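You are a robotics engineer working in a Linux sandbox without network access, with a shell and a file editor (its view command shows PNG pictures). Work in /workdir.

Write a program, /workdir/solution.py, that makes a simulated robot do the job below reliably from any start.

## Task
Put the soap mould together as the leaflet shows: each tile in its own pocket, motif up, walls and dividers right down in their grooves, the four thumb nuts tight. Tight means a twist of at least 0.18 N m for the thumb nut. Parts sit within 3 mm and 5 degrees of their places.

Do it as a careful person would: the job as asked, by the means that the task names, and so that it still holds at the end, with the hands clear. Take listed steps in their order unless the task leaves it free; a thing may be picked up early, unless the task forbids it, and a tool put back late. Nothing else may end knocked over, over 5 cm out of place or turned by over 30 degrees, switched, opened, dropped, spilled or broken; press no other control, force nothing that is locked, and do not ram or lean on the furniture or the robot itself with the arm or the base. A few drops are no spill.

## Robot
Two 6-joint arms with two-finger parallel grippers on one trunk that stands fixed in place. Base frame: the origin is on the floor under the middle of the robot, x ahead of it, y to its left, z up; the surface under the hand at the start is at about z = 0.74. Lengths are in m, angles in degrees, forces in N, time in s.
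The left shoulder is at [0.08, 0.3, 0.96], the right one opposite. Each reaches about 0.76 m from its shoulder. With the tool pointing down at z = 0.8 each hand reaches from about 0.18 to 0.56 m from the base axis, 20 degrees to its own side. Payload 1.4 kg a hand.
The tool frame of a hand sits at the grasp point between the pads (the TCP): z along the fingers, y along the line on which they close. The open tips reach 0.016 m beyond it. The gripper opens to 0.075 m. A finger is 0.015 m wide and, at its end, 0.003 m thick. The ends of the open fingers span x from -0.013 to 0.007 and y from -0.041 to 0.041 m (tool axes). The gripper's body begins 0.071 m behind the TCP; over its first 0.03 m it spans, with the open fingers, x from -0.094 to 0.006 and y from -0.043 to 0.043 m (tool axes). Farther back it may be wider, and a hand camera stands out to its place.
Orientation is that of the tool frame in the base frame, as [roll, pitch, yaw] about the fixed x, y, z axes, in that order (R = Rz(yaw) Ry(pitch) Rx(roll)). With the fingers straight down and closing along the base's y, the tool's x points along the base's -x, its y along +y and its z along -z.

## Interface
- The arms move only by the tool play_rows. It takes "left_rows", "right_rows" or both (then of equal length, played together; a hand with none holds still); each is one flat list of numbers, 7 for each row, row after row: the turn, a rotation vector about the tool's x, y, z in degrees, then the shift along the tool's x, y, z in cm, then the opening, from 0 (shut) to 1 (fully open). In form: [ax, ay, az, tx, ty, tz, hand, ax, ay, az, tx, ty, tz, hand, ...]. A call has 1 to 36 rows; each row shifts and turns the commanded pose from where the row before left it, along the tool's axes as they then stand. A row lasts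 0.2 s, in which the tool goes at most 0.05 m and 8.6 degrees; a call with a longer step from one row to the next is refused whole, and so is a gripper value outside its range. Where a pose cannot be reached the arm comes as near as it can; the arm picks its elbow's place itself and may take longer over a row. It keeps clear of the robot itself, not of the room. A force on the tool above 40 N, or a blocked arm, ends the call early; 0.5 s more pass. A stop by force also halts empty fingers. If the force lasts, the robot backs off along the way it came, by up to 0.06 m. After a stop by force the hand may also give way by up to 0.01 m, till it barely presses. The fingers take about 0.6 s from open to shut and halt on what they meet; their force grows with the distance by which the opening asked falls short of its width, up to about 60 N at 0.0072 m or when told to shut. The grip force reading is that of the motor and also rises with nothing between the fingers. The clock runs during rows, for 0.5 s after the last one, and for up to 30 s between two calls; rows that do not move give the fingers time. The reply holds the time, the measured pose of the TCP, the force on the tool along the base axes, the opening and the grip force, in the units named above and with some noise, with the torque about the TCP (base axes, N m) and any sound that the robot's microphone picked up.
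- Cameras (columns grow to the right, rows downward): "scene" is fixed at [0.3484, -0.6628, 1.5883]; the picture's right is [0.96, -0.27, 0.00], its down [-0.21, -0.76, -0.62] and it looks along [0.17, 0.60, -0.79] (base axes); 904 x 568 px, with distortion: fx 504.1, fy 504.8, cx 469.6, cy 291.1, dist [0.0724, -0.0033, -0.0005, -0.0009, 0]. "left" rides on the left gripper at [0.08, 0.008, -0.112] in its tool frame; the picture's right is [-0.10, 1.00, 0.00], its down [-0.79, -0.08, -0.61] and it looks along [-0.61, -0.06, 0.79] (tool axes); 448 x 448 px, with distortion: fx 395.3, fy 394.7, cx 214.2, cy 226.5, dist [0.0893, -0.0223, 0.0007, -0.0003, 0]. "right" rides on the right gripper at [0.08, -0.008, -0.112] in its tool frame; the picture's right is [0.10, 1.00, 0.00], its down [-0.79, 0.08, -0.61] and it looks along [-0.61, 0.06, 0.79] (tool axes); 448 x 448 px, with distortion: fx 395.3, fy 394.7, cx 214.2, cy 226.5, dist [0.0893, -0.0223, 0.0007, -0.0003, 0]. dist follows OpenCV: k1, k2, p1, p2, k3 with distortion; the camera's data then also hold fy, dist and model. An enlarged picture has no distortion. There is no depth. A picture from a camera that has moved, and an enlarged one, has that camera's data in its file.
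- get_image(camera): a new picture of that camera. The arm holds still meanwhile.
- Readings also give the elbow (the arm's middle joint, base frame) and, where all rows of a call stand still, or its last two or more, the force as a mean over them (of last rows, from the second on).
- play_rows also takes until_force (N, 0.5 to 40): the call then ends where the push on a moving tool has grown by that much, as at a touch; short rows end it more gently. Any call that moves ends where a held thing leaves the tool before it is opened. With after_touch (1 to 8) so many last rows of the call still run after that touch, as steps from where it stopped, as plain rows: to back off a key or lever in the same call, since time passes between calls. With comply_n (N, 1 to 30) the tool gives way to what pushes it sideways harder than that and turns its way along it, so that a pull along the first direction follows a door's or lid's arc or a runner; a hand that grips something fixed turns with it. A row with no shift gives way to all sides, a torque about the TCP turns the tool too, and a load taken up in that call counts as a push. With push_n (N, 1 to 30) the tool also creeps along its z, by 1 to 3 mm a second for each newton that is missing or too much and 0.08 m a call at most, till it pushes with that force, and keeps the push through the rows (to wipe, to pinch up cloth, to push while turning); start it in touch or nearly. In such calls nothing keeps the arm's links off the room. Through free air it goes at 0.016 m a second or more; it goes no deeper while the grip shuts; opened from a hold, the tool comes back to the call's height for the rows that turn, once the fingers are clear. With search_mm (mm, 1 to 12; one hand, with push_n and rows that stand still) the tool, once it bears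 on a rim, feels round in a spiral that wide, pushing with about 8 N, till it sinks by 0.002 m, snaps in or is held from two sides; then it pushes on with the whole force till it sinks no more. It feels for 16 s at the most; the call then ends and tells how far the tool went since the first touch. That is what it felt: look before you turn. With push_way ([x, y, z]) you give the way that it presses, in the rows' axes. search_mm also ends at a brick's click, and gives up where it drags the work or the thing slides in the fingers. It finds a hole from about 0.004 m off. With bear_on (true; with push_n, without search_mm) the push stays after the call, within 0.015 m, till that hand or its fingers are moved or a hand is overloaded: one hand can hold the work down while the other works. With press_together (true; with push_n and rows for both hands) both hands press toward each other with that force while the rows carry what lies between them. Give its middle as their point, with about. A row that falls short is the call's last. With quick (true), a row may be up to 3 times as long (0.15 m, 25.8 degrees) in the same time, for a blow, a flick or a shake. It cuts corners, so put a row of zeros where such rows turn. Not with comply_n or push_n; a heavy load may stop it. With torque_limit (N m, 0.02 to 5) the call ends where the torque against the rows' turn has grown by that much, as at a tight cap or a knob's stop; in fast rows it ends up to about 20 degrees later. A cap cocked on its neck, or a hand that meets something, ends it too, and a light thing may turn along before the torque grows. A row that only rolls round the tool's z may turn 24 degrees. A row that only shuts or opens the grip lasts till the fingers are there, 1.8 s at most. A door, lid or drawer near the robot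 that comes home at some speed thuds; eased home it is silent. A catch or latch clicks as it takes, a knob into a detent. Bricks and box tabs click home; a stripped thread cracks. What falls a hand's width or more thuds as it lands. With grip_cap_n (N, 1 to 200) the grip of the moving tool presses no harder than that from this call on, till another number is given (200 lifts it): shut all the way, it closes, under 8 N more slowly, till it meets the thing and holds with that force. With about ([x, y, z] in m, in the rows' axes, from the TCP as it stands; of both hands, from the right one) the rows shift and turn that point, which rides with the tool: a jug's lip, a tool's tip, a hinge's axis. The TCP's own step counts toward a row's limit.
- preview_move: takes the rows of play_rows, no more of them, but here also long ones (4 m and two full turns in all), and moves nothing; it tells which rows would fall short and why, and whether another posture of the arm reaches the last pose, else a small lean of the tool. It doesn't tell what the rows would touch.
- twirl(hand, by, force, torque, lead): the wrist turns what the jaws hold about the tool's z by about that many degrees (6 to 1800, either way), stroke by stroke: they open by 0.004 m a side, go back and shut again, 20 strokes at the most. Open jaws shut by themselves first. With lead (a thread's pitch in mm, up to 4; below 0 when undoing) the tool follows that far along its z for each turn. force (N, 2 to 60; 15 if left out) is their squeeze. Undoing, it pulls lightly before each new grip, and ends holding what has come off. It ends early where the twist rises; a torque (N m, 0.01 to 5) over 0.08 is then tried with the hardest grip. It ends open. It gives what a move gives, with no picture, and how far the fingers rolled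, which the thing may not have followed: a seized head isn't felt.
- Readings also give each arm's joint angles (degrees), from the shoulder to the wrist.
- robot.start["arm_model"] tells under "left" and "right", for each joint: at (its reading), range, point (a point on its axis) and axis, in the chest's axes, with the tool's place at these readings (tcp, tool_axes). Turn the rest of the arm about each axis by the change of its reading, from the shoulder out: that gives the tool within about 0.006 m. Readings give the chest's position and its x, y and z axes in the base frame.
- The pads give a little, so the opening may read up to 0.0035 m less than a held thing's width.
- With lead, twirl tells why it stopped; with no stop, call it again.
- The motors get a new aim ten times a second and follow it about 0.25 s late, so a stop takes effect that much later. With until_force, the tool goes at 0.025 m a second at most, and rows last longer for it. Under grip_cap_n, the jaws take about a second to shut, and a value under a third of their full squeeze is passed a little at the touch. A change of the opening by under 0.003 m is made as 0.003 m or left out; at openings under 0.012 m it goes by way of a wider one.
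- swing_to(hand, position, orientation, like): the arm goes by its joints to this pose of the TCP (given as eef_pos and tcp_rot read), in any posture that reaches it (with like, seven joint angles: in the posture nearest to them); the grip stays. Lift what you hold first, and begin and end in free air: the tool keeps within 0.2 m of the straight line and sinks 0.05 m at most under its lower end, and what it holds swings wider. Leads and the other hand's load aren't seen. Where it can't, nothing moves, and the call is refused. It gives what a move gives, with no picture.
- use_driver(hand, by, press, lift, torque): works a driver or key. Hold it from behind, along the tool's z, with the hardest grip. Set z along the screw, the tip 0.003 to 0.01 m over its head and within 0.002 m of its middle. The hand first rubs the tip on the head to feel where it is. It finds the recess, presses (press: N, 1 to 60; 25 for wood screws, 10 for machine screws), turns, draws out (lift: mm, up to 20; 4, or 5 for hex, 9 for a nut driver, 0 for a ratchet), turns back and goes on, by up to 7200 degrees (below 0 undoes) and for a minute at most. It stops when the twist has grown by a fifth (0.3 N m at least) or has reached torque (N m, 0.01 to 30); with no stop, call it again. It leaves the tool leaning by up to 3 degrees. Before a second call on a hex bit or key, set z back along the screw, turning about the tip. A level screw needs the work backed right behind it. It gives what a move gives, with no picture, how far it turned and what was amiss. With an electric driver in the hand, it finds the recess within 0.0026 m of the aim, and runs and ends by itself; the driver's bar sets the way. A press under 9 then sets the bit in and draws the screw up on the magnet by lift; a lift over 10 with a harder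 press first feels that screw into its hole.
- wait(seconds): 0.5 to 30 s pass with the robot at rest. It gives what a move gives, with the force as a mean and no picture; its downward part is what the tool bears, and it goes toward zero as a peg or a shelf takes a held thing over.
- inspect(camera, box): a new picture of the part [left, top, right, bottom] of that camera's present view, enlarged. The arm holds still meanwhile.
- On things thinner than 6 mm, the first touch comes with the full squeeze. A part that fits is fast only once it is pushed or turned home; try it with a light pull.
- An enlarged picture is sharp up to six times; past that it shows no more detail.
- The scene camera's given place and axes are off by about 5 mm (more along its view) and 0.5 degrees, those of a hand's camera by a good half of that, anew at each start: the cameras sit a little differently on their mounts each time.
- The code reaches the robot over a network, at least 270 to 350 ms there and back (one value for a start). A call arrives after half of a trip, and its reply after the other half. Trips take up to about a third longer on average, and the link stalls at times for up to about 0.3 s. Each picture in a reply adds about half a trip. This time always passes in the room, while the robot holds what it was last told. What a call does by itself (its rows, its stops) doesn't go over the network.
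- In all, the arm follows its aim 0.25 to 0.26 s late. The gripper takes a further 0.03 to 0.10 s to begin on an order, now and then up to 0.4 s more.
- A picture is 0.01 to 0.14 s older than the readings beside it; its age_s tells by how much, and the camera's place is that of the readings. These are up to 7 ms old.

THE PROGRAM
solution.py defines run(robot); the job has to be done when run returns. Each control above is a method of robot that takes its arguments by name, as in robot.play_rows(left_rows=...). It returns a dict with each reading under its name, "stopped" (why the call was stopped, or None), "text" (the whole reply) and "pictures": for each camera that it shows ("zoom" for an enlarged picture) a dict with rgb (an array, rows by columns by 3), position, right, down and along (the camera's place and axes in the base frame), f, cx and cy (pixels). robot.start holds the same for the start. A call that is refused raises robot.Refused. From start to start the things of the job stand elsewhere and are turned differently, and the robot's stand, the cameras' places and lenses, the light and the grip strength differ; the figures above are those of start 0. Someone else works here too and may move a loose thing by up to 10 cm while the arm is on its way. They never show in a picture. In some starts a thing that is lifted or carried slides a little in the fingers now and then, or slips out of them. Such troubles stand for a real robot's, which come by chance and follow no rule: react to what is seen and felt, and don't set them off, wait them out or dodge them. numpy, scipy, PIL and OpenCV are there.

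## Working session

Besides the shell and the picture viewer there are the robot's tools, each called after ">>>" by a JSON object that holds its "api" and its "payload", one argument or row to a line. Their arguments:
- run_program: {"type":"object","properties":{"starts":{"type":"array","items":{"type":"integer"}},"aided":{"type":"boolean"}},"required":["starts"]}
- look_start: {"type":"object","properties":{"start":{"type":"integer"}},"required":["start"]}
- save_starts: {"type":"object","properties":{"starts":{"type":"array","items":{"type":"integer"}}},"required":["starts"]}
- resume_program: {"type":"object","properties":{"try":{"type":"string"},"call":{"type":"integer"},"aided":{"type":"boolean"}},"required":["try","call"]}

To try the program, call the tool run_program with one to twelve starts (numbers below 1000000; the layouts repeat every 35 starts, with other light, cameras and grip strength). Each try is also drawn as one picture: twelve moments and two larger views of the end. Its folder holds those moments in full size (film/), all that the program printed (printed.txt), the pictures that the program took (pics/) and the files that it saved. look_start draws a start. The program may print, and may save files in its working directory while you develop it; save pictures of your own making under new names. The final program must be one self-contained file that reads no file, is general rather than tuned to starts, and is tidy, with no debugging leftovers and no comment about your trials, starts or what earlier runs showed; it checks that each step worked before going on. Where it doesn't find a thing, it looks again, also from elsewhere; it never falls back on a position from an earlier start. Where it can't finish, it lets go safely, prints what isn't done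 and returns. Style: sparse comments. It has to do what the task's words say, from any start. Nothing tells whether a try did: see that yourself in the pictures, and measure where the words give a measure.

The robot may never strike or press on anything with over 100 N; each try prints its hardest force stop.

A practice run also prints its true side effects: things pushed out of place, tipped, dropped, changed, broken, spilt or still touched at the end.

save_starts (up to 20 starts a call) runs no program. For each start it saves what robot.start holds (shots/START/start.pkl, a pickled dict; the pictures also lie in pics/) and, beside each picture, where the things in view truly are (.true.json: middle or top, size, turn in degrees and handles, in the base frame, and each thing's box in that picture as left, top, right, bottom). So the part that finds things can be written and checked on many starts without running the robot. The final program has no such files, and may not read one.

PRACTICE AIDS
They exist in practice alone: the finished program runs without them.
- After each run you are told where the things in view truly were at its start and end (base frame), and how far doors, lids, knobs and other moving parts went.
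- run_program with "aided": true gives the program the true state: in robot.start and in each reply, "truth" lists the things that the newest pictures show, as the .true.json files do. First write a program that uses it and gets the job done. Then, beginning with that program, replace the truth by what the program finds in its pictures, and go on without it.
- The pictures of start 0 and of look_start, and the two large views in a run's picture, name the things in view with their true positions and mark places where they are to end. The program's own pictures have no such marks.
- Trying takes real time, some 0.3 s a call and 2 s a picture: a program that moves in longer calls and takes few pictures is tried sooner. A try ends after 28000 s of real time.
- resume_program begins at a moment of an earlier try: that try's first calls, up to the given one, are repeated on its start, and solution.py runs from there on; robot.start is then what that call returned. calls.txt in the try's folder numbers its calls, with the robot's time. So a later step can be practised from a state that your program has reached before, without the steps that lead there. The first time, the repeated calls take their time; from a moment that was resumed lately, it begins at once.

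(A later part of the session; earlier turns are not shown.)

```bash
cd /workdir && cat src/60_job.py
```

```text
# ---------------------------------------------------------------- what is known of the table, and how the hands look at it

def bump(point, width):
    return np.exp(-0.5 * ((CELLS[:, :2] - point[:2]) ** 2).sum(1) / width ** 2)


def resting(outwards):
    return np.array([-outwards, 10, 94, 76, 90, -2 * max(outwards - 40, 0)]) * DEG


class Lookout:
    def __init__(self, robot):
        self.rig = Rig(robot)
        self.steps = leaflet()
        self.slots = sum(self.steps, [])
        self.base, self.rack = Thing('base', np.eye(4)), Thing('rack', np.eye(4))
        self.parts = [Thing(slot.kind, np.eye(4), slot.name) for slot in self.slots]
        self.things = []
        self.alarm = self.outline = self.rack_home = self.arranged = None

    def around(self, *but):
        return [t for t in self.things if t not in but]

    def riders(self, thing):
        return [t for t in self.parts if t.parent is thing]

    def loose(self):
        return [t for t in self.parts if t in self.things and t.parent in (None, self.rack)]

    def lost(self):
        return [t for t in (self.base, self.rack, *self.parts) if t not in self.things and t.parent is None]

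    def due(self):
        return next((left for step in self.steps if (left := [slot for slot in step if not slot.done])), [])

    def lose(self, thing):
        for part in [thing] + self.riders(thing) * (thing is self.rack):
            part.attach(None)
            self.things = self.around(part, *self.riders(part) * (part is self.base))
        self.alarm = thing.world[:3, 3]

    def obstacles(self, arm):
        return self.around(arm.held) + self.rig.other(arm).body()

    def swing(self, arm, T, opening=None):
        goal = arm.solve(T) if np.ndim(T) == 2 else T
        if arm.ease(goal) < -6 * DEG:
            raise Trouble(f'the {arm.name} arm cannot reach there')
        if opening is not None and not arm.held:
            arm.asked = opening
        self.rig.follow({arm: self.rig.rows_through(arm, route(arm, goal, self.obstacles(arm)) or [goal], 0.028 if arm.held else 0.04)})
        arm.fix = np.eye(4)
        arm.take(arm.read)

    def park(self, arm, outwards=40):
        if abs(arm.q - resting(outwards)).max() > 5 * DEG:
            self.swing(arm, resting(outwards))

    def use(self, arm):
        self.park(self.rig.other(arm))

    def find_mount(self, arm):
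        """Finds how the camera sits on the hand from the open fingers in its picture."""
        self.rig.grip({arm: WIDEST})
        fingers = Thing('fingers', np.eye(4), parent=arm.tool)
        fit = Fit([View(self.rig.picture(arm.name), arm.camera)], [fingers], {arm.camera: spread(3, 0.25)}, spacing=3)
        if fit.search(count=6000).search(count=300).refine().support()[0] < 0.55:
            fit.undo()

    def spot_base(self):
        """Finds the base in the scene camera's picture, moving the arms if they hide it."""
        rig, best = self.rig, (0, None)
        wide = View(rig.robot.start['pictures']['scene'], rig.scene)
        uv = wide.project(grid((0.3, 0.8), (-0.25, 0.25), (TABLE, TABLE), step=0.5))
        half = min(max(np.ptp(uv, axis=0) / wide.size), 1) * wide.size / 2
        middle = np.clip(uv.mean(0), half, wide.size - half)
        arm, points = rig.arms[int(rig.scene.T[1, 3] < 0)], grid((0.32, 0.68), (-0.17, 0.17), (TABLE, TABLE), step=0.04)
        seen = lambda q: in_sight(rig.scene.T[:3, 3], points, arm.limbs(q) + hand_things(arm.truly(q), WIDEST)).mean()
        self.use(arm)
        for outwards in sorted((40, 60, 80, 15, -10, -40), key=lambda a: abs(a - 40) / 400 - seen(resting(a))):
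            self.park(arm, outwards)
            picture = rig.picture('scene', np.r_[middle - half, middle + half])
            view = View(picture, Node(camera_pose(picture)), rig.left.body() + rig.right.body(), spread((3, 3, 12), 0.3))
            value = find_base([view], self.base, [], []) * len(showing(view, surface(self.base), [])) / 24
            best = max(best, (value, self.base.T), key=lambda option: option[0])
            if value > 0.75:
                break
        if best[0] < 0.4:
            raise Trouble('the base is nowhere to be seen')
        self.base.T, self.things = best[1], [self.base]

    def calibrate(self, arm):
        """Learns where the hand truly is from pictures of the base, and gives those pictures."""
        self.use(arm)
        arm.forget()
        postures = overlooks(arm, apply(self.base.world, grid((-0.04, 0.04), (-0.04, 0.04), (0.02, 0.02), step=0.02)), (0.22, 0.44))[:150]
        views = []
        for _ in range(min(16, len(postures))):
            if len(views) < 2:
                worth = 0.1 * RNG.random(len(postures)) - (arm.truly(postures) @ arm.camera.T)[:, 2, 2]
            else:
                worth = np.linalg.slogdet(arm.camera_doubt(postures))[1] - 0.3 * abs(postures - arm.q).max(1)
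            self.swing(arm, postures[worth.argmax()], WIDEST)
            postures = np.delete(postures, worth.argmax(), 0)
            view = self.rig.look(arm).frozen()
            fit = Fit([view], [self.base], {view.camera: np.linalg.cholesky(arm.camera_doubt(arm.q))})
            support, points = fit.search(count=20000 if len(views) < 3 else 4000).search(count=300).refine().support()
            if support > 0.68 and points > 60:
                arm.learn(view.camera.T, fit.error(view.camera))
                views.append(view)
            if len(views) == 6:
                break
        if len(views) < 4:
            raise Trouble(f'the {arm.name} camera does not make out the base')
        return views

    def prepare(self):
        for arm in self.rig.arms:
            self.find_mount(arm)
        self.spot_base()
        for arm in self.rig.arms:
            views = self.calibrate(arm)
        orient(views, self.base, on_table(0.3, 0.1), [], 2)
        DECK.T = shift(*np.mean([apply(arm.links[0], arm.foot) - arm.foot for arm in self.rig.arms], 0)[:2], TABLE)
        self.search()
        self.outline, self.rack_home = border(self.things), self.rack.T if self.rack in self.things else None

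    def scan(self, wanted, count):
        """Pictures from the free hands of the cells that are most wanted; lowers the want for those seen."""
        pool, rows = [], []
        for arm in [arm for arm in self.rig.arms if not arm.held]:
            weight = wanted * np.clip(0.6 + 5 * arm.side * CELLS[:, 1], 0.01, 1)
            postures = overlooks(arm, RNG.choice(CELLS, 500, p=weight / weight.sum()), (0.25, 0.5))[:400]
            pool += [(arm, q, C[:3, 3]) for q, C in zip(postures, arm.truly(postures) @ arm.camera.T)]
            rows.append(coverage(arm.truly(postures) @ arm.camera.T))
        seen, eyes, chosen, views = np.vstack(rows), np.array([eye for *_, eye in pool]), [], []
        for _ in range(count if pool else 0):
            best = (seen @ wanted).argmax()
            chosen.append(pool[best])
            wanted *= 1 - 0.7 * seen[best]
            seen[np.linalg.norm(eyes - eyes[best], axis=1) < 0.06] *= 0.5
        for arm, q, _ in sorted(chosen, key=lambda c: (c[0].side, c[1][0])):
            self.use(arm)
            self.swing(arm, q, WIDEST)
            views.append(self.rig.look(arm).frozen())
        return views

    def review(self, views):
        """Gives up the things that these views should show and do not; tells whether there were any."""
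        count = len(self.things)
        for thing in [t for t in self.things if t.parent is None]:
            others = self.around(thing, *self.riders(thing))
            clear = [v for v in views if len(showing(v, surface(thing), others)) >= 18]
            if clear and thing in self.things:
                before = thing.T
                value = examine(clear, thing, sliding(thing, 3, 2), others, self.riders(thing))
                if value < {'base': 0.44, 'rack': 0.5, 'nut': 0.56}.get(thing.kind, 0.62):
                    thing.T = before
                    if value < 0.4 or thing.kind != 'nut' or shade(clear, surface(thing), 'nut', others) < 0.25:
                        self.lose(thing)
        return len(self.things) < count

    def identify(self, tile, views):
        """Gives a tile the colour, of those not yet in the mould, that it has shown so far."""
        tile.tint += tint(views, tile, self.things)
        rivals = [t for t in self.parts if t.kind == 'tile' and t.parent is not self.base]
        like = min(rivals, key=lambda t: abs(wrap(np.angle(tile.tint) - HUES[t.name] * DEG)))
        tile.name, like.name = like.name, tile.name

    def recognise(self, views, fallen, least):
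        """Looks for the lost things in these views; gives the places of those that fewer than the least number show."""
        base, rack, doubtful = self.base, self.rack, []
        dividers = lambda: [t for t in self.lost() if 'divider' in t.kind]
        if base in self.lost() and find_base(views, base, self.riders(base), self.things) > (0.5 if self.riders(base) else 0.68):
            self.things += [base] + self.riders(base)
        if rack in self.lost():
            self.things += find_rack(views, rack, dividers(), self.things, int(fallen))
        for y in RACK_SLOTS if fallen and rack in self.things else ():
            for part in dividers():
                self.things += [part] * find_at(views, part, rack.world @ shift(y=y, z=0.006), 1.5 * SLOT_PLAY, self.things)
        for slot in [slot for slot in self.due() if fallen and not slot.part and base in self.things]:
            for part in [t for t in self.lost() if t.name == slot.name][:1]:
                self.things += [part] * find_at(views, part, base.world @ slot.poses[0], spread((1, 1, 3), 0.7), self.things)
        wanted = [t for t in self.lost() if t not in (base, rack, *dividers() * (least > 1 and rack in self.lost()))]
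        for thing in detect(views, wanted, self.things, fallen):
            if self.outline is not None and overhang(self.outline, (0, 0), np.array([planar(thing.world)[0]]), 0) > 0.13:
                continue
            if sum(len(showing(v, surface(thing), self.things)) >= 8 for v in views) < least:
                doubtful.append(thing.world[:3, 3])
            else:
                self.things.append(thing)
                thing.fallen = fallen
                if thing.kind == 'tile':
                    thing.tint = 0
                    self.identify(thing, views)
        for part in self.loose():
            if 'divider' in part.kind and upright(part) and rack in self.things and gap(part.world, rack.world)[0] < 0.06:
                part.attach(rack)
        return doubtful

    def search(self):
        """Looks over the table, first round the spot where something happened, till everything is found."""
        spot, views = self.alarm, []
        wanted = np.ones(len(CELLS)) if spot is None else bump(spot, 0.08)
        for turn_, count in enumerate((12, 3, 3, 4, 4) if spot is None else (3, 3, 4, 6, 6)):
            views = (views + self.scan(wanted, count))[-20:]
            doubtful = self.recognise(views, spot is not None or turn_ > 2, 2 if turn_ < 3 else 1)
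            if spot is not None and self.review(views[-count:]):
                doubtful = self.recognise(views, True, 2 if turn_ < 3 else 1)
            self.alarm = None
            if not self.lost():
                return
            near_deck = bump(np.array([0.26, 0]), 0.13) * any(t.kind == 'nut' for t in self.lost())
            wanted = wanted / wanted.max() * (1 + 4 * near_deck) + sum(bump(point, 0.05) for point in doubtful)
            wanted += 0 if spot is None else 0.5 * bump(self.lost()[0].world[:3, 3], 0.12 + 0.1 * turn_)

    def close_views(self, part, count=3):
        """Enlarged pictures of a small part from different sides."""
        points, others, pool, views = surface(part), self.around(part), [], []
        for arm in self.rig.arms:
            postures = overlooks(arm, points, (0.22, 0.42))[:150]
            pool += [(arm, q, C[:3, 3]) for q, C in zip(postures, arm.truly(postures) @ arm.camera.T)]
        ways = np.array([eye - points.mean(0) for *_, eye in pool]).reshape(-1, 3)
        worth = [in_sight(eye, points - UP * 0.008, others).mean() for *_, eye in pool] - 2 * np.linalg.norm(ways, axis=1) - 0.7 * unit(ways)[:, 2]
        for _ in range(count if pool else 0):
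            i = worth.argmax()
            arm, q, _ = pool[i]
            worth += 0.2 * np.array([a is arm for a, *_ in pool]) - 0.5 * np.exp(-4 * ((unit(ways) - unit(ways[i])) ** 2).sum(1))
            self.use(arm)
            self.swing(arm, q, WIDEST)
            whole = self.rig.look(arm)
            half = min(whole.f[0] * 0.07 / np.linalg.norm(ways[i]), 200)
            middle = np.clip(whole.project(points.mean(0)), half, whole.size - half)
            views.append(self.rig.look(arm, np.r_[middle - half, middle + half]).frozen())
        return views

    def scrutinise(self, part):
        """Finds out which way up a nut has fallen."""
        part.fallen = False
        if part.kind == 'nut' and tumble(self.close_views(part), part, self.around(part), True) < 0.42:
            self.lose(part)
            raise Trouble('the nut is not where it seemed to be')

    def sight(self, arm, thing, reach=5):
        """Fits a thing and its neighbours to a new picture from this hand."""
        F, size = stance(thing)
        near = [t for t in self.things if t.parent is None]
        near = [t for t, room in zip(near, gaps(size, np.array([planar(F)[0]]), planar(F)[1], near)) if room < 0.07]
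        main = thing.chain()[-1]
        priors = {t: sliding(t, reach, 0.6 * reach) if t is main else sliding(t, 3, 1.5) for t in near}
        priors.update({t: SLOT_PLAY for t in self.riders(self.rack) if self.rack in near})
        priors[arm.tool] = spread(1.5, 0.3)
        view = self.rig.look(arm)
        fit = Fit([view], near + [r for t in near for r in self.riders(t)], priors, self.things)
        fit.search([main, arm.tool], [main] + self.riders(main))
        for t in priors:
            if t not in (main, arm.tool):
                fit.search([t], [t] + self.riders(t), 500)
        fit.refine()
        if reach > 2 and thing is main and shift_along([view], thing, self.things):
            return self.sight(arm, thing, 2)
        support, points = fit.support(thing)
        gone = [t for t in near if fit.support(t)[0] < 0.25 and len(showing(view, surface(t), self.around(t))) > 15
                and shade([view], surface(t), t.kind, self.around(t)) < 0.15]
        gone += [thing] * int(support < (0.45 if thing.kind == 'nut' else 0.55) or points < 12)
        if gone:
            fit.undo()
            for t in gone:
                self.lose(t)
            raise Trouble(f'the {gone[-1].name} is not where it was')
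        arm.keep_fix()
        if thing.kind == 'tile':
            self.identify(thing, [view])

    def observe(self, arm, goal, part):
        """Brings this hand's camera to where it sees the ends of the part go into their places."""
        length, _, height = part.shape.size
        entry = ENTRY[part.kind]
        points = apply(goal, grid((-length / 2, length / 2), (0, 0), (max(entry, height) + 0.002, entry + height), step=length / 6))
        postures, ways = viewpoints(arm, points.mean(0), (max(0.2, 0.06 + 0.85 * length), 0.55), (15, 62), 7000)
        cameras = arm.truly(postures) @ arm.camera.T
        facing = abs(ways @ goal[:3, 1]) if part.kind != 'nut' else np.hypot(*ways.T[:2])
        worth = facing - 0.8 * np.linalg.norm(cameras[:, :3, 3] - points.mean(0), axis=1) - 0.05 * abs(postures - arm.q).max(1)
        worth[arm.truly(postures)[:, 0, 3] > 0.62] = -np.inf
        things, cloud, best = self.obstacles(arm), hand_points(WIDEST), (-np.inf, None)
        hand = self.rig.other(arm).body()
        things += [Thing(t.kind, raised(t.world, rise)) for rise in (0.03, -entry - 0.012) for t in hand]
        for i in np.argsort(-worth[:900]):
            if worth[i] <= best[0]:
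                break
            X = apply(inverse(cameras[i]), points)
            uv = X[:, :2] / X[:, 2:]
            seen = (abs(uv[:, 0]) < 0.5) & (uv[:, 1] > -0.54) & (uv[:, 1] < 0.1) & in_sight(cameras[i, :3, 3], points, hand)
            value = worth[i] + 2 * (seen.mean() - 1)
            if value > best[0] and clearance(arm.truly(postures[i]), cloud, things, 0.03) >= 0.025:
                if all(apart(arm.limbs(q)[1:], things[-len(hand):] + hand) > 0.03 for q in np.linspace(postures[i], arm.q, 4)[:3]):
                    best = value, postures[i]
        if best[1] is not None:
            self.swing(arm, best[1], WIDEST)
        return best[1] is not None

    def watch(self, arms, part, doubt, mould=True):
        """Fits a part in the hand or just let go, and the mould under it, to new pictures from these hands."""
        views = [self.rig.look(arm) for arm in arms]
        mould = [self.base] + [t for t in self.riders(self.base) if t is not part] if mould else []
        held, size = part.parent is arms[0].tool, part.shape.size
        tilts = np.minimum(0.004 / np.maximum(size[1::-1], 0.02) / DEG, 5) * (1 if size[2] < size[1] else (0.05, 1.5))
        for k in (doubt, 3, 2):
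            before = part.T
            if k == 2 and not shift_along(views, part, self.things):
                break
            priors = {t: on_table(0.35 * doubt, 0.1 * doubt) for t in mould if t.kind != 'tile'}
            priors.update({arm.tool: spread(1.5 * doubt, 0.3 * doubt) for arm in arms if mould or arm is not arms[0]})
            priors.update({self.base: on_table(3 * k, 1.2 * k)} if mould else {})
            priors[part] = pinched(part, k * k + k) if held else spread((1, 1, 3), (*tilts, 0.5))
            fit = Fit(views, [part] + mould, priors, self.things, spacing=4)
            if mould:
                fit.search([self.base] + [arm.tool for arm in arms], mould, 4000)
            fit.search([part] + [arm.tool for arm in arms[1:] if not mould], [part], 3000).refine()
            shares = (fit.support(part), 0.33 if part.kind == 'nut' else 0.48), (fit.support(*mould), 0.45 * bool(mould))
            part_seen, mould_seen = (support >= least or points < 15 for (support, points), least in shares)
            if part_seen and mould_seen:
                for arm in arms:
                    arm.keep_fix()
                return
            fit.undo()
            part.T = before
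        missing = part if mould_seen else self.base
        if missing is self.base or not held:
            self.lose(missing)
        raise Trouble(f'the {missing.name} is not where it should be')


def pinched(part, k):
    """A prior for a part that may have slid and turned between the pads."""
    return np.kron(np.eye(2), part.T[:3, :3].T) * spread((2 * k, 0.3, 1.3 * k), (0.2, 2 * k, 0.2))
```

```bash
cd /workdir && cat src/40_plan.py
```

```text
# ---------------------------------------------------------------- planning

def grid(*ranges, step):
    axes = [np.linspace(a, b, int(np.ceil((b - a) / step)) + 1) for a, b in ranges]
    return np.array(list(itertools.product(*axes)))


def hull_points(box, step, margin):
    points = grid(*box, step=step)
    points = points[(abs(points[:, :, None] - np.array(box)) < 1e-9).any((1, 2))]
    return np.c_[points, np.full(len(points), margin)]


def gripper_points():
    """Points on a finger and on the rest of the hand, each with the room that it needs."""
    finger = []
    for z in np.r_[15.5:0:-3, -2:-61:-5.5] * MM:
        back, front, thick = (np.interp(-z, -FINGER[:, 0], FINGER[:, i]) for i in (1, 2, 3))
        room = np.interp(z, (-0.04, 0, 0.012), (0.003, 0.001, 0.0005))
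        finger += [(x, y, z, room) for x, y in grid((back, front), (0, thick), step=0.0065) if y in (0, thick) or x in (back, front)]
    body = [hull_points([(-0.095, 0.006), (-0.048, 0.048), (-0.1, -0.06)], 0.014, 0.008),
            hull_points([(0.073, 0.097), (-0.02, 0.02), (-0.133, -0.109)], 0.013, 0.008),
            [(x, 0, -0.132, 0.012) for x in (0.0, 0.02, 0.04, 0.06)],
            [(-0.044, 0, z, 0.045) for z in (-0.12, -0.15, -0.18, -0.21)]]
    return np.array(finger), np.vstack(body)


FINGER_POINTS, BODY_POINTS = gripper_points()
OUTER_POINTS = BODY_POINTS[(abs(BODY_POINTS[:, 1]) > 0.047) | (BODY_POINTS[:, 0] > 0.09) | (BODY_POINTS[:, 3] > 0.01)].astype(np.float32)
PART_POINTS = {kind: hull_points(s.hull[0], 0.007 if kind != 'base' else 0.02, 0) for kind, s in SHAPES.items() if s.size.any()}
LIMB_POINTS = {kind: np.vstack([hull_points(box, 0.035, 0)[:, :3] for box in SHAPES[kind].boxes])
               for kind in ('upper arm', 'forearm', 'wrist', 'hand', 'finger')}


def hand_points(opening, held=None):
    finger = FINGER_POINTS + (0, opening / 2, 0, 0)
    clouds = [finger, finger * (1, -1, 1, 1), BODY_POINTS]
    if held:
        clouds.append(np.c_[apply(held.T, PART_POINTS[held.kind][:, :3]), PART_POINTS[held.kind][:, 3]])
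    return np.vstack(clouds)


def box_distance(points, boxes):
    d = np.maximum(boxes[:, :, 0] - points[:, None], points[:, None] - boxes[:, :, 1])
    return (np.linalg.norm(np.maximum(d, 0), axis=2) + np.minimum(d.max(2), 0)).min(1)


def clearance(T, cloud, things, enough=0.012, table=True):
    """The least room to spare between the points of a cloud at this pose and the things, the deck or the table."""
    points, need = apply(T, cloud[:, :3]), cloud[:, 3]
    least = min(enough, (points[:, 2] - need).min() - TABLE) if table else enough
    low, high = (points - need[:, None]).min(0), (points + need[:, None]).max(0)
    for thing in [DECK, *things]:
        W, hull = thing.world, thing.shape.hull
        middle, half = apply(W, hull[0].mean(1)), abs(W[:3, :3]) @ np.ptp(hull[0], axis=1) / 2
        if np.maximum(low - middle - half, middle - half - high).max() < least:
            local = (points - W[:3, 3]) @ W[:3, :3]
            near = box_distance(local, hull) - need < least
            if near.any():
                least = min(least, (box_distance(local[near], thing.shape.boxes) - need[near]).min())
    return least


def apart(some, others):
    """The least room between the limbs of two arms."""
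    return min(box_distance(apply(inverse(b.world) @ a.world, LIMB_POINTS[a.kind]), b.shape.boxes).min() for a in some for b in others)


def in_sight(eye, points, things):
    hidden = [blocked(apply(inverse(t.world), eye), apply(inverse(t.world), points), t.shape.boxes) for t in [DECK, *things]]
    return ~np.any(hidden, 0)


def viewpoints(arm, target, distances, slopes=(25, 85), count=3000):
    """Postures from which the hand's camera sees the target over the fingers, with the directions that it looks in."""
    azimuth, slope, roll = RNG.uniform((-np.pi, slopes[0] * DEG, -np.pi), (np.pi, slopes[1] * DEG, np.pi), (count, 3)).T
    ways = np.c_[np.cos(azimuth) * np.cos(slope), np.sin(azimuth) * np.cos(slope), -np.sin(slope)]
    level = unit(np.cross(ways, UP))
    right = level * np.cos(roll)[:, None] + np.cross(ways, level) * np.sin(roll)[:, None]
    C = np.tile(np.eye(4), (count, 1, 1))
    C[:, :3] = np.stack([right, np.cross(ways, right), ways, target - ways * RNG.uniform(*distances, (count, 1))], -1)
    poses = C @ pose(turn((-0.2, 0, 0))) @ inverse(arm.camera.T)
    postures = arm.solve(poses)
    good = (arm.ease(postures) > 4 * DEG) & (poses[:, 0, 3] > 0.22) & (poses[:, 2, 2] < -0.3)
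    return postures[good], ways[good]


def overlooks(arm, targets, distances):
    """Postures for looking at any of the targets from well above everything."""
    postures = viewpoints(arm, RNG.choice(targets, 12000), distances, (40, 88), 12000)[0]
    poses = arm.truly(postures)
    extremes = poses @ np.array([(0, 0, 0.016, 1), (0.1, 0, -0.11, 1), (-0.096, 0, -0.047, 1), (-0.044, 0, -0.2, 1)]).T
    x, y, z = np.moveaxis(extremes[:, :3], 1, 0)
    return postures[(z.min(1) > TABLE + 0.135) & (x.max(1) < 0.64) & (abs(y * arm.side - 0.21).max(1) < 0.38) & (poses[:, 0, 3] > 0.24)]


CELLS = grid((0.2, 0.9), (-0.66, 0.66), (TABLE + 0.01,) * 2, step=0.03)
CELLS = CELLS[np.hypot(CELLS[:, 0] - 0.06, abs(CELLS[:, 1]) - 0.3) < 0.85]


def coverage(cameras):
    """How well each hand camera's pose sees each cell of the table."""
    rows = []
    for C in cameras:
        x, y, z = apply(inverse(C), CELLS).T
        inside = (abs(x) < 0.5 * z) & (y > -0.52 * z) & (y < z * np.where(abs(x) < 0.2 * z, 0.3, -0.12))
        sight = C[:3, 3] - CELLS
        rows.append(np.minimum(0.4 * sight[:, 2] / (sight ** 2).sum(1), 1) * inside * in_sight(C[:3, 3], CELLS, []))
    return np.array(rows).reshape(-1, len(CELLS))


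def lifted(arm, q, height, aside=0j):
    """A posture with the tool at least that high and that far aside, leaning outwards as far as the reach asks for."""
    T = arm.truly(q)
    if T[2, 3] >= height and not aside:
        return q
    T[:3, 3] += aside.real, aside.imag, max(height - T[2, 3], 0)
    across = np.cross(unit((T[:3, 3] - arm.foot) * (1, 1, 0)), UP)
    leans = np.r_[0:60:3, -3:-30:-3] * DEG
    postures = arm.solve([about(T[:3, 3], across * lean) @ T for lean in leans])
    return postures[(np.minimum(arm.ease(postures), min(arm.ease(q), 3 * DEG)) - 0.02 * abs(leans)).argmax()]


def lookout(arm, T):
    """A pose near this one that the arm reaches, and from which the robot's deck does not hide what is under the hand."""
    spot, out = np.r_[T[0, 3] - 0.03, T[1, 3], TABLE], unit((T[:3, 3] - arm.foot) * (1, 1, 0))
    leans = [np.array([0, a, 0]) for a in range(0, 31, 5)] + [np.cross(out, UP) * a for a in (2, 4, 7, 10)]
    poses = np.array([about(T[:3, 3], lean * DEG) @ T for lean in sorted(leans, key=np.linalg.norm)])
    for pose_, ease in zip(poses, arm.ease(arm.solve(poses))):
        if ease > 0 and in_sight((pose_ @ arm.camera.T)[:3, 3], spot[None], [])[0]:
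            return pose_
    return T


def route(arm, goal, things):
    """Postures that lead to the goal over everything; what is carried stays low, if need be by a detour."""
    cloud, ends = hand_points(max(arm.asked, arm.opening), arm.held), arm.truly(np.array([arm.q, goal]))
    rooms, best = [clearance(T, cloud, things) for T in ends], (np.inf, None)
    detours = np.r_[0, np.outer((0.05, 0.1), np.exp(1j * np.pi / 4 * np.arange(8))).ravel()[:16 * bool(arm.held)]]
    for height, aside in itertools.product((0.05, 0.065, 0.08, 0.1, 0.125, 0.15, 0.18, 0.21, 0.25), detours):
        cost = least = height + 0.25 * abs(aside)
        if least < best[0]:
            up, down = (lifted(arm, q, TABLE + height) for q in (arm.q, goal))
            middle = lifted(arm, (up + down) / 2, 0, aside)
            x, y = arm.truly(middle)[:2, 3]
            if aside and (arm.ease(middle) < 0 or not 0.24 < x < 0.6 or abs(y) > 0.52):
                continue
            way = [arm.q, up, middle, down, goal]
            fine = [np.linspace(a, b, int(abs(b - a) @ (0.5, 0.5, 0.4, 0.3, 0.3, 0.2) / 0.012) + 2) for a, b in zip(way, way[1:])]
            for T in RNG.permutation(arm.truly(np.vstack(fine))):
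                wanted = min(0.015, *(room + 0.25 * gap(T, end)[0] - 0.002 for room, end in zip(rooms, ends)))
                cost = max(cost, least + (20 if arm.held else 80) * (wanted - clearance(T, cloud, things, 0.015)))
                if cost > best[0]:
                    break
            else:
                best = cost, [q for q, last in zip(way[1:], way) if abs(q - last).max() > 1e-6]
    return best[1]


# ---------------------------------------------------------------- taking parts and giving them to their places

# For each kind: the fingertips' height over its underside, their places along it, and how far the tool may lean across it.
GRIPS = {'tile': (7, (0, 8, 16), 0), 'long wall': (29, (0, 14, 45, 60), 24), 'end wall': (31, (0, 15, 30), 20),
         'long divider': (33, (0, 14, 45), 4), 'cross divider': (33, (18, 32, 45), 4), 'bar': (2, (0, 15, 30, 50), 0),
         'nut': (3.2, (0,), 0)}
# How far a part travels straight down into its place.
ENTRY = {'tile': 0.0054, 'long wall': 0.071, 'end wall': 0.05, 'long divider': 0.05, 'cross divider': 0.05, 'bar': 0.021,
         'nut': 0.0046}
HOVER = 0.03
TIPS = corners([(-0.005, 0.0065), (-0.0024, 0.0024), (0.0155, 0.0155)])


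def tip_pose(yaw, tilt, point, depth=0.0):
    """The tool's pose with the fingers, that far up from their tips, over a point and their lowest corner at its height."""
    T = downward(yaw, tilt)
    T[:3, 3] = np.array(point) - np.r_[apply(T, TIPS.mean(0) - UP * depth)[:2], apply(T, TIPS)[:, 2].min()]
    return T


def nut_rest(incline):
    """A nut's pose over the origin when its axis leans by this angle."""
    T = pose(turn((incline, 0, 0)))
    return inverse(stance(Thing('nut', T))[0]) @ T


def stance(thing):
    """The frame under the middle of a thing as it lies, and its size in that frame."""
    W, size = thing.world, thing.shape.size
    if thing.kind == 'nut':
        heights = W[2, 3] + W[2, 2] * NUT_RIMS[:, 1] + np.outer((-1, 1), NUT_RIMS[:, 0]) * np.hypot(*W[2, :2])
        return flat(*apply(W, NUT_HEAD)[:2], heights.min(), yaw_of(W)), np.r_[size[:2], np.ptp(heights)]
    up = 1 if abs(W[2, 1]) > abs(W[2, 2]) else 2
    z = W[:3, up] * np.sign(W[2, up])
    return pose(np.c_[W[:3, 0], np.cross(z, W[:3, 0]), z], apply(W, UP * size[2] / 2) - z * size[up] / 2), size[[0, 3 - up, up]]


def upright(thing):
    return thing.world[2, 2] > 0.71


@functools.lru_cache(maxsize=None)
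def grasps_of(kind, height, fallen):
    """Poses of the tool in the frame under a part, and how bad each is."""
    ends = np.arange(SHAPES[kind].size[0] / 2 / MM - 5, GRIPS[kind][1][-1] + 5, -12)[:3 * (fallen and kind != 'nut')]
    places = sorted({side * place for place in (*GRIPS[kind][1], *ends) for side in (1, -1)})
    yaws, tilts = (0, 180), range(-25, 46, 5)
    if kind == 'nut':
        yaws, tilts = (range(0, 360, 30), range(-40, 46, 5)) if fallen else (range(0, 360, 20), range(-15, 36, 10))
    options = list(itertools.product(yaws, tilts, places))
    depth, scale = 0.006 * (kind == 'nut'), 8 if kind == 'tile' else 25
    poses = [tip_pose(yaw * DEG, tilt * DEG, (place * MM, 0, height * MM), depth) for yaw, tilt, place in options]
    return np.array(poses), np.array([((tilt - 5) / 20) ** 2 + (place / scale) ** 2 for _, tilt, place in options])


def off_deck(poses, margin):
    """Whether the hand stays that far from the front of the robot's deck at these poses."""
    front, top = apply(DECK.world, DECK.shape.boxes[0, :, 1])[::2]
    good = np.ones(poses.shape[:-2], bool)
    near = poses[..., 0, 3] < front + 0.24
    x, z = np.moveaxis(poses[near][:, ::2, :3].astype(np.float32) @ OUTER_POINTS[:, :3].T + poses[near][:, ::2, 3:], 1, 0)
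    good[near] = (np.maximum(x - front, z - top) - OUTER_POINTS[:, 3]).min(1, initial=1) > margin
    return good


def strain(arm, poses, rise, slack=0.0):
    """How awkward it is for the arm to be at these poses and that much above them."""
    q = arm.solve(np.array([poses, raised(poses, rise)]))
    ease = arm.ease(q).min(0)
    good = (ease > -slack) & off_deck(poses, -0.1 * slack) & off_deck(arm.forward(q[0]), -0.004 - 0.1 * slack)
    stretch = np.maximum(STRAIGHTEST + 14 * DEG - q[..., 2].min(0), 0) / (4.5 * DEG)
    return np.where(good, (np.maximum(20 * DEG - ease, 0) / (10 * DEG)) ** 2 + stretch ** 2 + ((q[0, ..., 4] - np.pi / 2) / 0.9) ** 2, np.inf)


def whim(part, count=None):
    """Random costs that vary the ways to handle a part after several attempts."""
    return RNG.random(count) * np.clip(part.handled - 2, 0, 4)


def leaning(W, grasps, lean):
    return W @ about(UP * 0.04, (lean, 0, 0)) @ grasps


class Plan:
    def __init__(self, arm, part, attitude, grasp, lean, width, opening, goal, least, cost):
        self.arm, self.part, self.attitude, self.grasp, self.lean = arm, part, attitude, grasp, lean
        self.width, self.opening, self.goal, self.least, self.cost = width, opening, goal, least, cost

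    def pick(self):
        return leaning(self.part.world, self.grasp, self.lean)


def plans(arm, part, things, goals=None, entry=0.0, at=None, offered=False):
    """Ways to take a part, where it lies or as it is offered upright, and to put it at one of the goals; the likeliest first."""
    lying = Thing(part.kind, np.eye(4) if offered else part.world if at is None else at)
    F, (_, width, height) = stance(lying)
    tips, _, most = GRIPS[part.kind]
    if not upright(lying):
        tips, most = np.interp(height / MM, *(((15, 20), (1.2, 5)) if part.kind == 'nut' else ((5, 18, 50), (1, 6, 33)))), 0
    grasps, cost = grasps_of(part.kind, round(tips, 1), not upright(lying) or lying.world[2, 2] < 0.98)
    grasps = inverse(lying.world) @ F @ grasps
    widths = np.where((abs(grasps[:, 2, 1]) > 0.5) & (part.kind == 'nut'), part.shape.size[2], width)
    cost = np.where(abs(grasps[:, 2, 1] * grasps[:, :2, 1].T).max(0) > 0.15, np.inf, cost + whim(part, len(cost)))
    others = [t for t in things if t is not part]
    leans = np.arange(-most, most + 1, 4) * DEG if not offered else np.zeros(1)
    poses = np.array([leaning(lying.world, grasps, lean) for lean in leans])
    total = (cost + (leans[:, None] / (7 * DEG)) ** 2 + (0 if offered else strain(arm, poses, HOVER)))[None]
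    if goals is not None and total.min() < np.inf:
        ends = np.array(goals)[:, None] @ grasps
        fair, further = (abs(ends[..., 2, 1]) < 0.15) & (ends[..., 2, 2] < -0.66), np.full(ends.shape[:2], np.inf)
        further[fair] = strain(arm, ends[fair], entry + 0.008)
        total = total + further[:, None]

    @functools.lru_cache(maxsize=None)
    def take(l, g):
        options = []
        for spare in np.array([0.018, 0.011, 0.006]) if not offered else ():
            opening = min(widths[g] + spare + 0.02 * abs(leans[l]), WIDEST)
            cloud = hand_points(opening)
            if clearance(poses[l, g], hand_points(opening + 0.02), [lying], table=False) < 0.001 or clearance(poses[l, g], cloud, []) < 0:
< truncated lines 280-291 >
... None)[:np.isfinite(total).sum()], total.shape)):
        room, opening = take(l, g)
        if room > 0.0003 and give(k, g) > 0:
            crowding = (max(0.005 - room, 0) / 0.002) ** 2 + (max(0.003 - give(k, g), 0) / 0.0015) ** 2
            yield Plan(arm, part, lying.world[:3, :3], grasps[g], leans[l], widths[g], opening, goals and goals[k],
                       total[k, l, g], total[k, l, g] + crowding)
        if take.cache_info().misses + give.cache_info().misses > 1200:
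            return


def plan(*arguments, **options):
    """The best of those ways, or None."""
    best = None
    for way in plans(*arguments, **options):
        if best and way.least > best.cost - 0.3:
            break
        best = way if not best or way.cost < best.cost else best
    return best


def handover(giver, taker, part, things, goals, entry):
    """A way for one hand to take a part as it lies, one for the other hand to take it over, and the part's pose meanwhile."""
    gives = list(itertools.islice(plans(giver, part, things), 40))
    takes = list(itertools.islice(plans(taker, part, things, goals, entry, offered=True), 60)) if gives else []
    meetings = np.array([pose(turn(unit(RNG.normal(size=3)) * np.pi * RNG.random() ** 0.4), p) @ shift(z=-part.shape.size[2] / 2)
                         for p in RNG.uniform((0.32, -0.12, TABLE + 0.17), (0.52, 0.12, TABLE + 0.3), (2500, 3))])

    @functools.lru_cache(maxsize=None)
    def ease(way):
        return way.arm.ease(way.arm.solve([meetings @ way.grasp, meetings @ way.grasp @ shift(z=-0.05)])).min(0)

    tried = 0
    for give, take in sorted(itertools.product(gives, takes), key=lambda pair: pair[0].cost + pair[1].cost):
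        hand = hand_things(give.grasp, give.width) + hand_things(give.grasp, give.opening)
        if min(clearance(shift(z=9) @ take.grasp, hand_points(w), [Thing(t.kind, shift(z=9) @ t.T) for t in hand])
               for w in (take.width, take.opening)) < 0.003:
            continue
        both = np.minimum(ease(give), ease(take))
        for i in np.argsort(-both)[:20]:
            if both[i] > 8 * DEG and all(
                    clearance(meetings[i] @ a.grasp, hand_points(a.opening), things + b.arm.limbs(b.arm.solve(meetings[i] @ b.grasp))) > 0.01
                    for a, b in ((give, take), (take, give))):
                return give, take, meetings[i]
        tried += 1
        if tried == 15:
            break
    return None


class Slot:
    """A place in the base's frame: what goes there, and the poses that it may have."""

    def __init__(self, name, x, y, z, *yaws):
        self.name, self.kind = name, 'tile' if name in POCKETS else name
        self.poses = [flat(x * MM, y * MM, z * MM, yaw * DEG) for yaw in yaws]
        self.part, self.tight = None, False

    @property
    def done(self):
        return self.part is not None and (self.tight or self.kind != 'nut')


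NUT_SEAT, PITCH = (PLATE + 60) * MM, MM / (2 * np.pi)


def leaflet():
    return [
        [Slot(colour, x, y, PLATE - POCKET_DEPTH, 90, -90) for colour, (x, y) in sorted(POCKETS.items(), key=lambda p: abs(p[1][0]))],
        [Slot('long wall', 0, y, PLATE, 180 * (y > 0)) for y in (83.5, -83.5)],
        [Slot('end wall', x, 0, PLATE, np.sign(x) * 90) for x in (89, -89)],
        [Slot('long divider', 0, 0, PLATE, 0, 180)],
        [Slot('cross divider', x, 0, PLATE, 90, -90) for x in (28.5, -28.5)],
        [Slot('bar', x, 0, PLATE + 50, 90, -90) for x in (104, -104)],
        [Slot('nut', x, y, STUD_TOP - ENTRY['nut'] / MM, *range(0, 360, 20)) for x, y in STUDS],
    ]


def nut_pose(nut, yaw, tilt):
    return tip_pose(yaw, tilt, nut.world[:3, 3] + UP * GRIPS['nut'][0] * MM, 0.006)


def strokes(arms, nut):
    """The arm and tilt that turn a nut farthest in one stroke; the headings at which strokes begin and end, and the hand comes down."""
    options = []
    for arm, tilt in itertools.product(arms, np.array([0, 8, 15, 22, 30, 36]) * DEG):
        yaws = np.angle(planar(nut.world)[0] - complex(*arm.foot[:2])) + np.arange(150, -150, -3) * DEG
        poses = np.array([nut_pose(nut, yaw, tilt) for yaw in yaws])
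        q = arm.solve([poses, raised(poses, HOVER)])
        on, over = arm.ease(q)
        good = (on > 4 * DEG) & (q[0, :, 2] > STRAIGHTEST + 8 * DEG) & off_deck(poses, 0.003)
        for fine, run in itertools.groupby(range(len(yaws)), good.__getitem__):
            run = list(run)
            entry = max(run[:len(run) // 2 + 1], key=lambda i: min(over[i], 5 * DEG))
            if fine and len(run) > 10 and over[entry] > -2 * DEG:
                worth = 3 * DEG * len(run) - 1.5 * tilt + 0.3 * whim(nut)
                options.append((worth, arm, tilt, yaws[run[0]], yaws[run[-1]], yaws[entry]))
    if not options:
        raise Trouble('no hand can turn a nut there')
    return max(options, key=lambda option: option[0])[1:]


# ---------------------------------------------------------------- moving things about on the table (places are complex numbers)

def planar(T):
    return complex(T[0, 3], T[1, 3]), yaw_of(T)


def footprint(thing):
    F, size = stance(thing)
    return apply(F, grid((-size[0] / 2, size[0] / 2), (-size[1] / 2, size[1] / 2), (0, 0), step=0.012))[:, :2] @ (1, 1j)


def gaps(size, spots, yaws, things):
    """The gaps between each thing and a rectangle at each of these places."""
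    rows = np.zeros((len(things), len(spots)))
    for row, thing in zip(rows, things):
        local = (footprint(thing) - spots[:, None]) * np.exp(-1j * (yaws + 0 * spots.real))[:, None]
        row[:] = np.hypot(np.maximum(abs(local.real) - size[0] / 2, 0), np.maximum(abs(local.imag) - size[1] / 2, 0)).min(1)
    return rows


def border(things):
    """The outline, anticlockwise, of the part of the table that the things lie on, with a margin to the left and right."""
    points = np.concatenate([footprint(t) + side for t in things for side in (0.05j, -0.05j)])
    return cv2.convexHull(np.c_[points.real, points.imag].astype(np.float32))[:, 0] @ (1, 1j)


def overhang(outline, size, spots, yaws):
    ends = spots[:, None] + np.exp(1j * (yaws + 0 * spots.real))[:, None] * (np.array(rectangle(*size[:2])) @ (1, 1j))
    sides = np.roll(outline, -1) - outline
    return -((ends[..., None] - outline) * np.conj(sides) / abs(sides)).imag.min((1, 2))


def awkwardness(arms, kind, spots, yaws, limit=0.48):
    """How hard it is to reach a part at these places: the tool can lean out along the part, but not across it."""
    out = np.array([spots - complex(*arm.foot[:2]) for arm in arms])
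    gain = 0.035 if kind == 'nut' else 0.14 * abs(np.cos(np.angle(out) - yaws)) ** 1.3
    return (np.maximum((abs(out) - gain).min(0) - limit, 0) / 0.012) ** 2


def trouble_of_moving(things):
    return np.array([1e4 if t.parent else {'nut': 2, 'tile': 3, 'bar': 8, 'end wall': 15, 'long wall': 15}.get(t.kind, 1e4) for t in things])


def base_target(base, needs, things, outline):
    """A place for the base at which the arms reach all the open slots, and the things that are in the way there."""
    here, yaw = planar(base.world)
    spots = np.r_[here, RNG.uniform((0.38, -0.09), (0.56, 0.09), (2500, 2)) @ (1, 1j)]
    yaws = yaw + np.r_[0, RNG.uniform(-1, 1, 2500)]
    cost = 4 * (spots != here) + abs(spots - here) / 0.1 + abs(yaws - yaw) / 0.5
    cost += (np.maximum(overhang(outline, base.shape.size, spots, yaws) - 0.012, 0) / 0.003) ** 2
    cost += (np.maximum(0.42 - spots.real, 0) / 0.015) ** 2
    for slot, detours in needs:
        offset, angle = planar(slot.poses[0])
        hard = {arm: awkwardness([arm], slot.kind, spots + offset * np.exp(1j * yaws), yaws + angle) for arm in detours}
        cost += np.min([hard[arm] + 5 * np.maximum(hard[arm] - 7, 0) + detours[arm] for arm in detours], 0)
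    best = np.r_[0, np.argsort(cost)[:1000]]
    spots, yaws, cost = spots[best], yaws[best], cost[best]
    room = np.array([gaps(base.shape.size, here + s * (spots - here), yaw + s * (yaws - yaw), things) for s in np.linspace(0, 1, 9)])
    blocking = (room.min(0) < np.minimum(0.01, room[0] - 0.003)) | (room[-1] < np.minimum(0.014, room[0] - 0.003))
    i = (cost + trouble_of_moving(things) @ blocking).argmin()
    return flat(spots[i].real, spots[i].imag, TABLE, yaws[i]), [t for t, b in zip(things, blocking[:, i]) if b]


def base_drag(arms, base, target, studs, things):
    """For each hand a stud to pinch and the tool's pose there, such that together they can take the base to the target."""
    path = np.array([between(base.world, target, s) for s in np.linspace(0, 1, 5)])
    attitudes = list(itertools.product(np.arange(-60, 61, 15) * DEG, np.arange(0, 46, 7.5) * DEG))
    options = {arm: [] for arm in arms}
    for arm, stud in itertools.product(arms, studs):
        poses = np.array([[tip_pose(yaw, tilt, apply(B, stud), 0.007) for yaw, tilt in attitudes] for B in path])
        cost = strain(arm, poses, HOVER).max(0) + [(tilt / 0.4) ** 2 + (yaw + 0.15 * arm.side) ** 2 for yaw, tilt in attitudes]
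        for i in np.argsort(cost)[:20]:
            if cost[i] < np.inf and all(clearance(T, hand_points(0.026), things + [Thing('base', B)]) > 0.002 for T, B in zip(poses[:, i], path)):
                stages = [*poses[::-2, i], *raised(poses[::4, i], 0.04)]
                options[arm].append((cost[i], stud, poses[0, i], [arm.limbs(arm.solve(T))[1:] + hand_things(T, 0.026) for T in stages]))
    for pair in sorted(itertools.product(*options.values()), key=lambda pair: pair[0][0] + pair[1][0]):
        (_, one, _, left), (_, other, _, right) = pair
        if one is not other and all(apart(a, b) > 0.018 and apart(b, a) > 0.018 for a, b in zip(left, right)):
            return {arm: option[1:3] for arm, option in zip(arms, pair)}
    return None


def free_places(part, things, outline, cost_of):
    """Poses on the table for a part as it lies, with room round them; the cheapest first."""
    F, size = stance(part)
    spots, yaws = RNG.uniform((0.25, -0.58), (0.58, 0.58), (3000, 2)) @ (1, 1j), RNG.uniform(-np.pi, np.pi, 3000)
    cost = cost_of(spots, yaws) + abs(spots - planar(F)[0]) / 0.15 + (np.maximum(0.34 - spots.real, 0) / 0.03) ** 2
    cost += 0.4 * wrap(yaws - yaw_of(F)) ** 2
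    cost += (np.maximum(overhang(outline, size, spots, yaws) - 0.005, 0) / 0.004) ** 2
    others = [t for t in things if t is not part]
    wanted = np.array([0.06 if t.kind == 'base' else 0.04 if stance(t)[1][2] > 0.03 else 0.025 for t in others])[:, None]
    room = gaps(size, spots, yaws, others)
    cost += np.where(room.min(0) > 0.012, ((np.maximum(1 - room / wanted, 0) / 0.2) ** 2).max(0), np.inf)
    return [flat(spots[i].real, spots[i].imag, TABLE, yaws[i]) @ inverse(F) @ part.world for i in np.argsort(cost)[:40] if cost[i] < 50]


def touching(arm, points, count=5000):
    """Poses in which the shut fingertips' lowest corner is at one of the points."""
    spots = RNG.choice(points, count)
    azimuth, tilt, roll = RNG.uniform((-0.7, 0, -2), (0.7, 0.95, 2), (count, 3)).T
    azimuth += np.arctan2(*(spots - arm.foot).T[1::-1])
    poses = np.array([downward(a, t) @ flat(0, 0, 0, r) for a, t, r in zip(azimuth, tilt, roll)])
    tips = poses[:, :3, :3] @ TIPS.T
    poses[:, :3, 3] = spots - tips[np.arange(count), :, tips[:, 2].argmin(1)]
    return poses, tilt


def slide_plan(arm, thing, riders, hook, things, outline, cost_of):
    """A lower cost; the touch with shut fingers, on top or behind a divider or an end, and the move that give it; what is in the way."""
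    F, size = stance(thing)
    here, yaw = planar(F)
    others = [t for t in things if t is not thing and t not in riders]
    moves = RNG.uniform(0.02, 0.24, 3000) * np.exp(2j * np.pi * RNG.random(3000))
    turns = np.r_[np.zeros(1501), RNG.uniform(-0.9, 0.9, 1500) * (not riders and not hook)]
    if hook and riders:
        back = F[:3, 1] * np.sign(F[:3, 1] @ (F[:3, 3] - arm.foot))
        first = min((t.world[:3, 3] - F[:3, 3]) @ back for t in riders)
        if first > 0.02:
            return None
        points = [F[:3, 3] + back * (first + d) + UP * 0.041 + F[:3, 0] * 0.006 * s for d in (0.016, 0.02, 0.024) for s in (-1, 0, 1)]
    elif hook:
        back = F[:3, 0] * hook
        points = apply(F, grid((0.008, 0.016), (-0.008, 0.008), (0, 0), step=0.004) * hook + size / 2 * (hook, 0, 1)) - UP * 0.008
        points[:, 2] = np.maximum(points[:, 2], TABLE + 0.002)
    else:
        a, b = size[:2] / 2 - np.minimum(size[:2] / 2, (0.022, 0.01))
        points = apply(F, grid((-a, a), (-b, b), (size[2],) * 2, step=0.007))
    moves = np.r_[0, abs(moves) * np.exp(1j * np.angle(complex(*-back[:2])) + 0.1j * np.angle(moves) * bool(riders)) if hook else moves]
    room = np.min([[gaps(stance(t)[1], planar(stance(t)[0])[0] + s * moves, yaw + s * turns, others) for s in np.linspace(0, 1, 9)]
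                   for t in [thing] + riders], 0)
    blocking = room.min(0) < np.minimum(0.012, room[0] - 0.002)
    crowding = np.where(blocking, 0, np.maximum(0.03 - room[-1], 0) / 0.01).max(0) ** 2
    cost = cost_of(moves, turns) + abs(moves) / 0.15 + 2 * (turns != 0) + abs(turns) + crowding + trouble_of_moving(others) @ blocking
    cost += 0 if grounded(thing) else 9 * np.exp(-abs(moves) / 0.04)
    beyond = overhang(outline, size, here + moves, yaw + turns)
    cost[beyond > max(beyond[0], 0) + 0.02] = np.inf
    poses, tilt = touching(arm, points)
    start = strain(arm, poses, 0.02)
    effort = (tilt / 0.35) ** 2 + (abs(poses[:, :2, 3] @ (1, 1j) - here) / 0.06) ** 2
    good = np.argsort(start + effort)[:min(np.isfinite(start).sum(), 900)]
    poses, start, effort, cloud = poses[good], start[good], effort[good], hand_points(0)
    free = functools.lru_cache(None)(lambda i: clearance(raised(poses[i], 0.003), cloud, things) > (0.003 if hook else 0.001))
    better = [k for k in np.argsort(cost) if cost[k] < 0.8 * cost[0] - 0.5]
    for k in [better[int(rank) - 1] for rank in np.unique(np.geomspace(1, len(better), 30).round())] if better and len(good) else ():
        stages = [shift(s * moves[k].real, s * moves[k].imag) @ about(F[:3, 3], UP * s * turns[k]) for s in (0.25, 0.5, 0.75, 1)]
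        staying = [t for t, b in zip(others, blocking[:, k]) if not b]
        ahead = F[:3, 3] + 99 * np.r_[moves[k].real, moves[k].imag, 0.4 * abs(moves[k])]
        if not grounded(thing) and in_sight(ahead, inner_points(thing), staying).mean() < 0.9:
            continue
        ways = np.array([stage @ poses for stage in stages])
        total = np.maximum(strain(arm, ways[1::2], 0.02).max(0), start) + effort
        for i in itertools.islice(filter(free, np.argsort(total)[:np.isfinite(total).sum()]), 12):
            if all(clearance(T, cloud, staying, table=False) > 0.004 for T in ways[:, i]):
                return cost[k] + total[i] / 4, inverse(thing.world) @ poses[i], stages[-1], [t for t in others if t not in staying]
    return None
```

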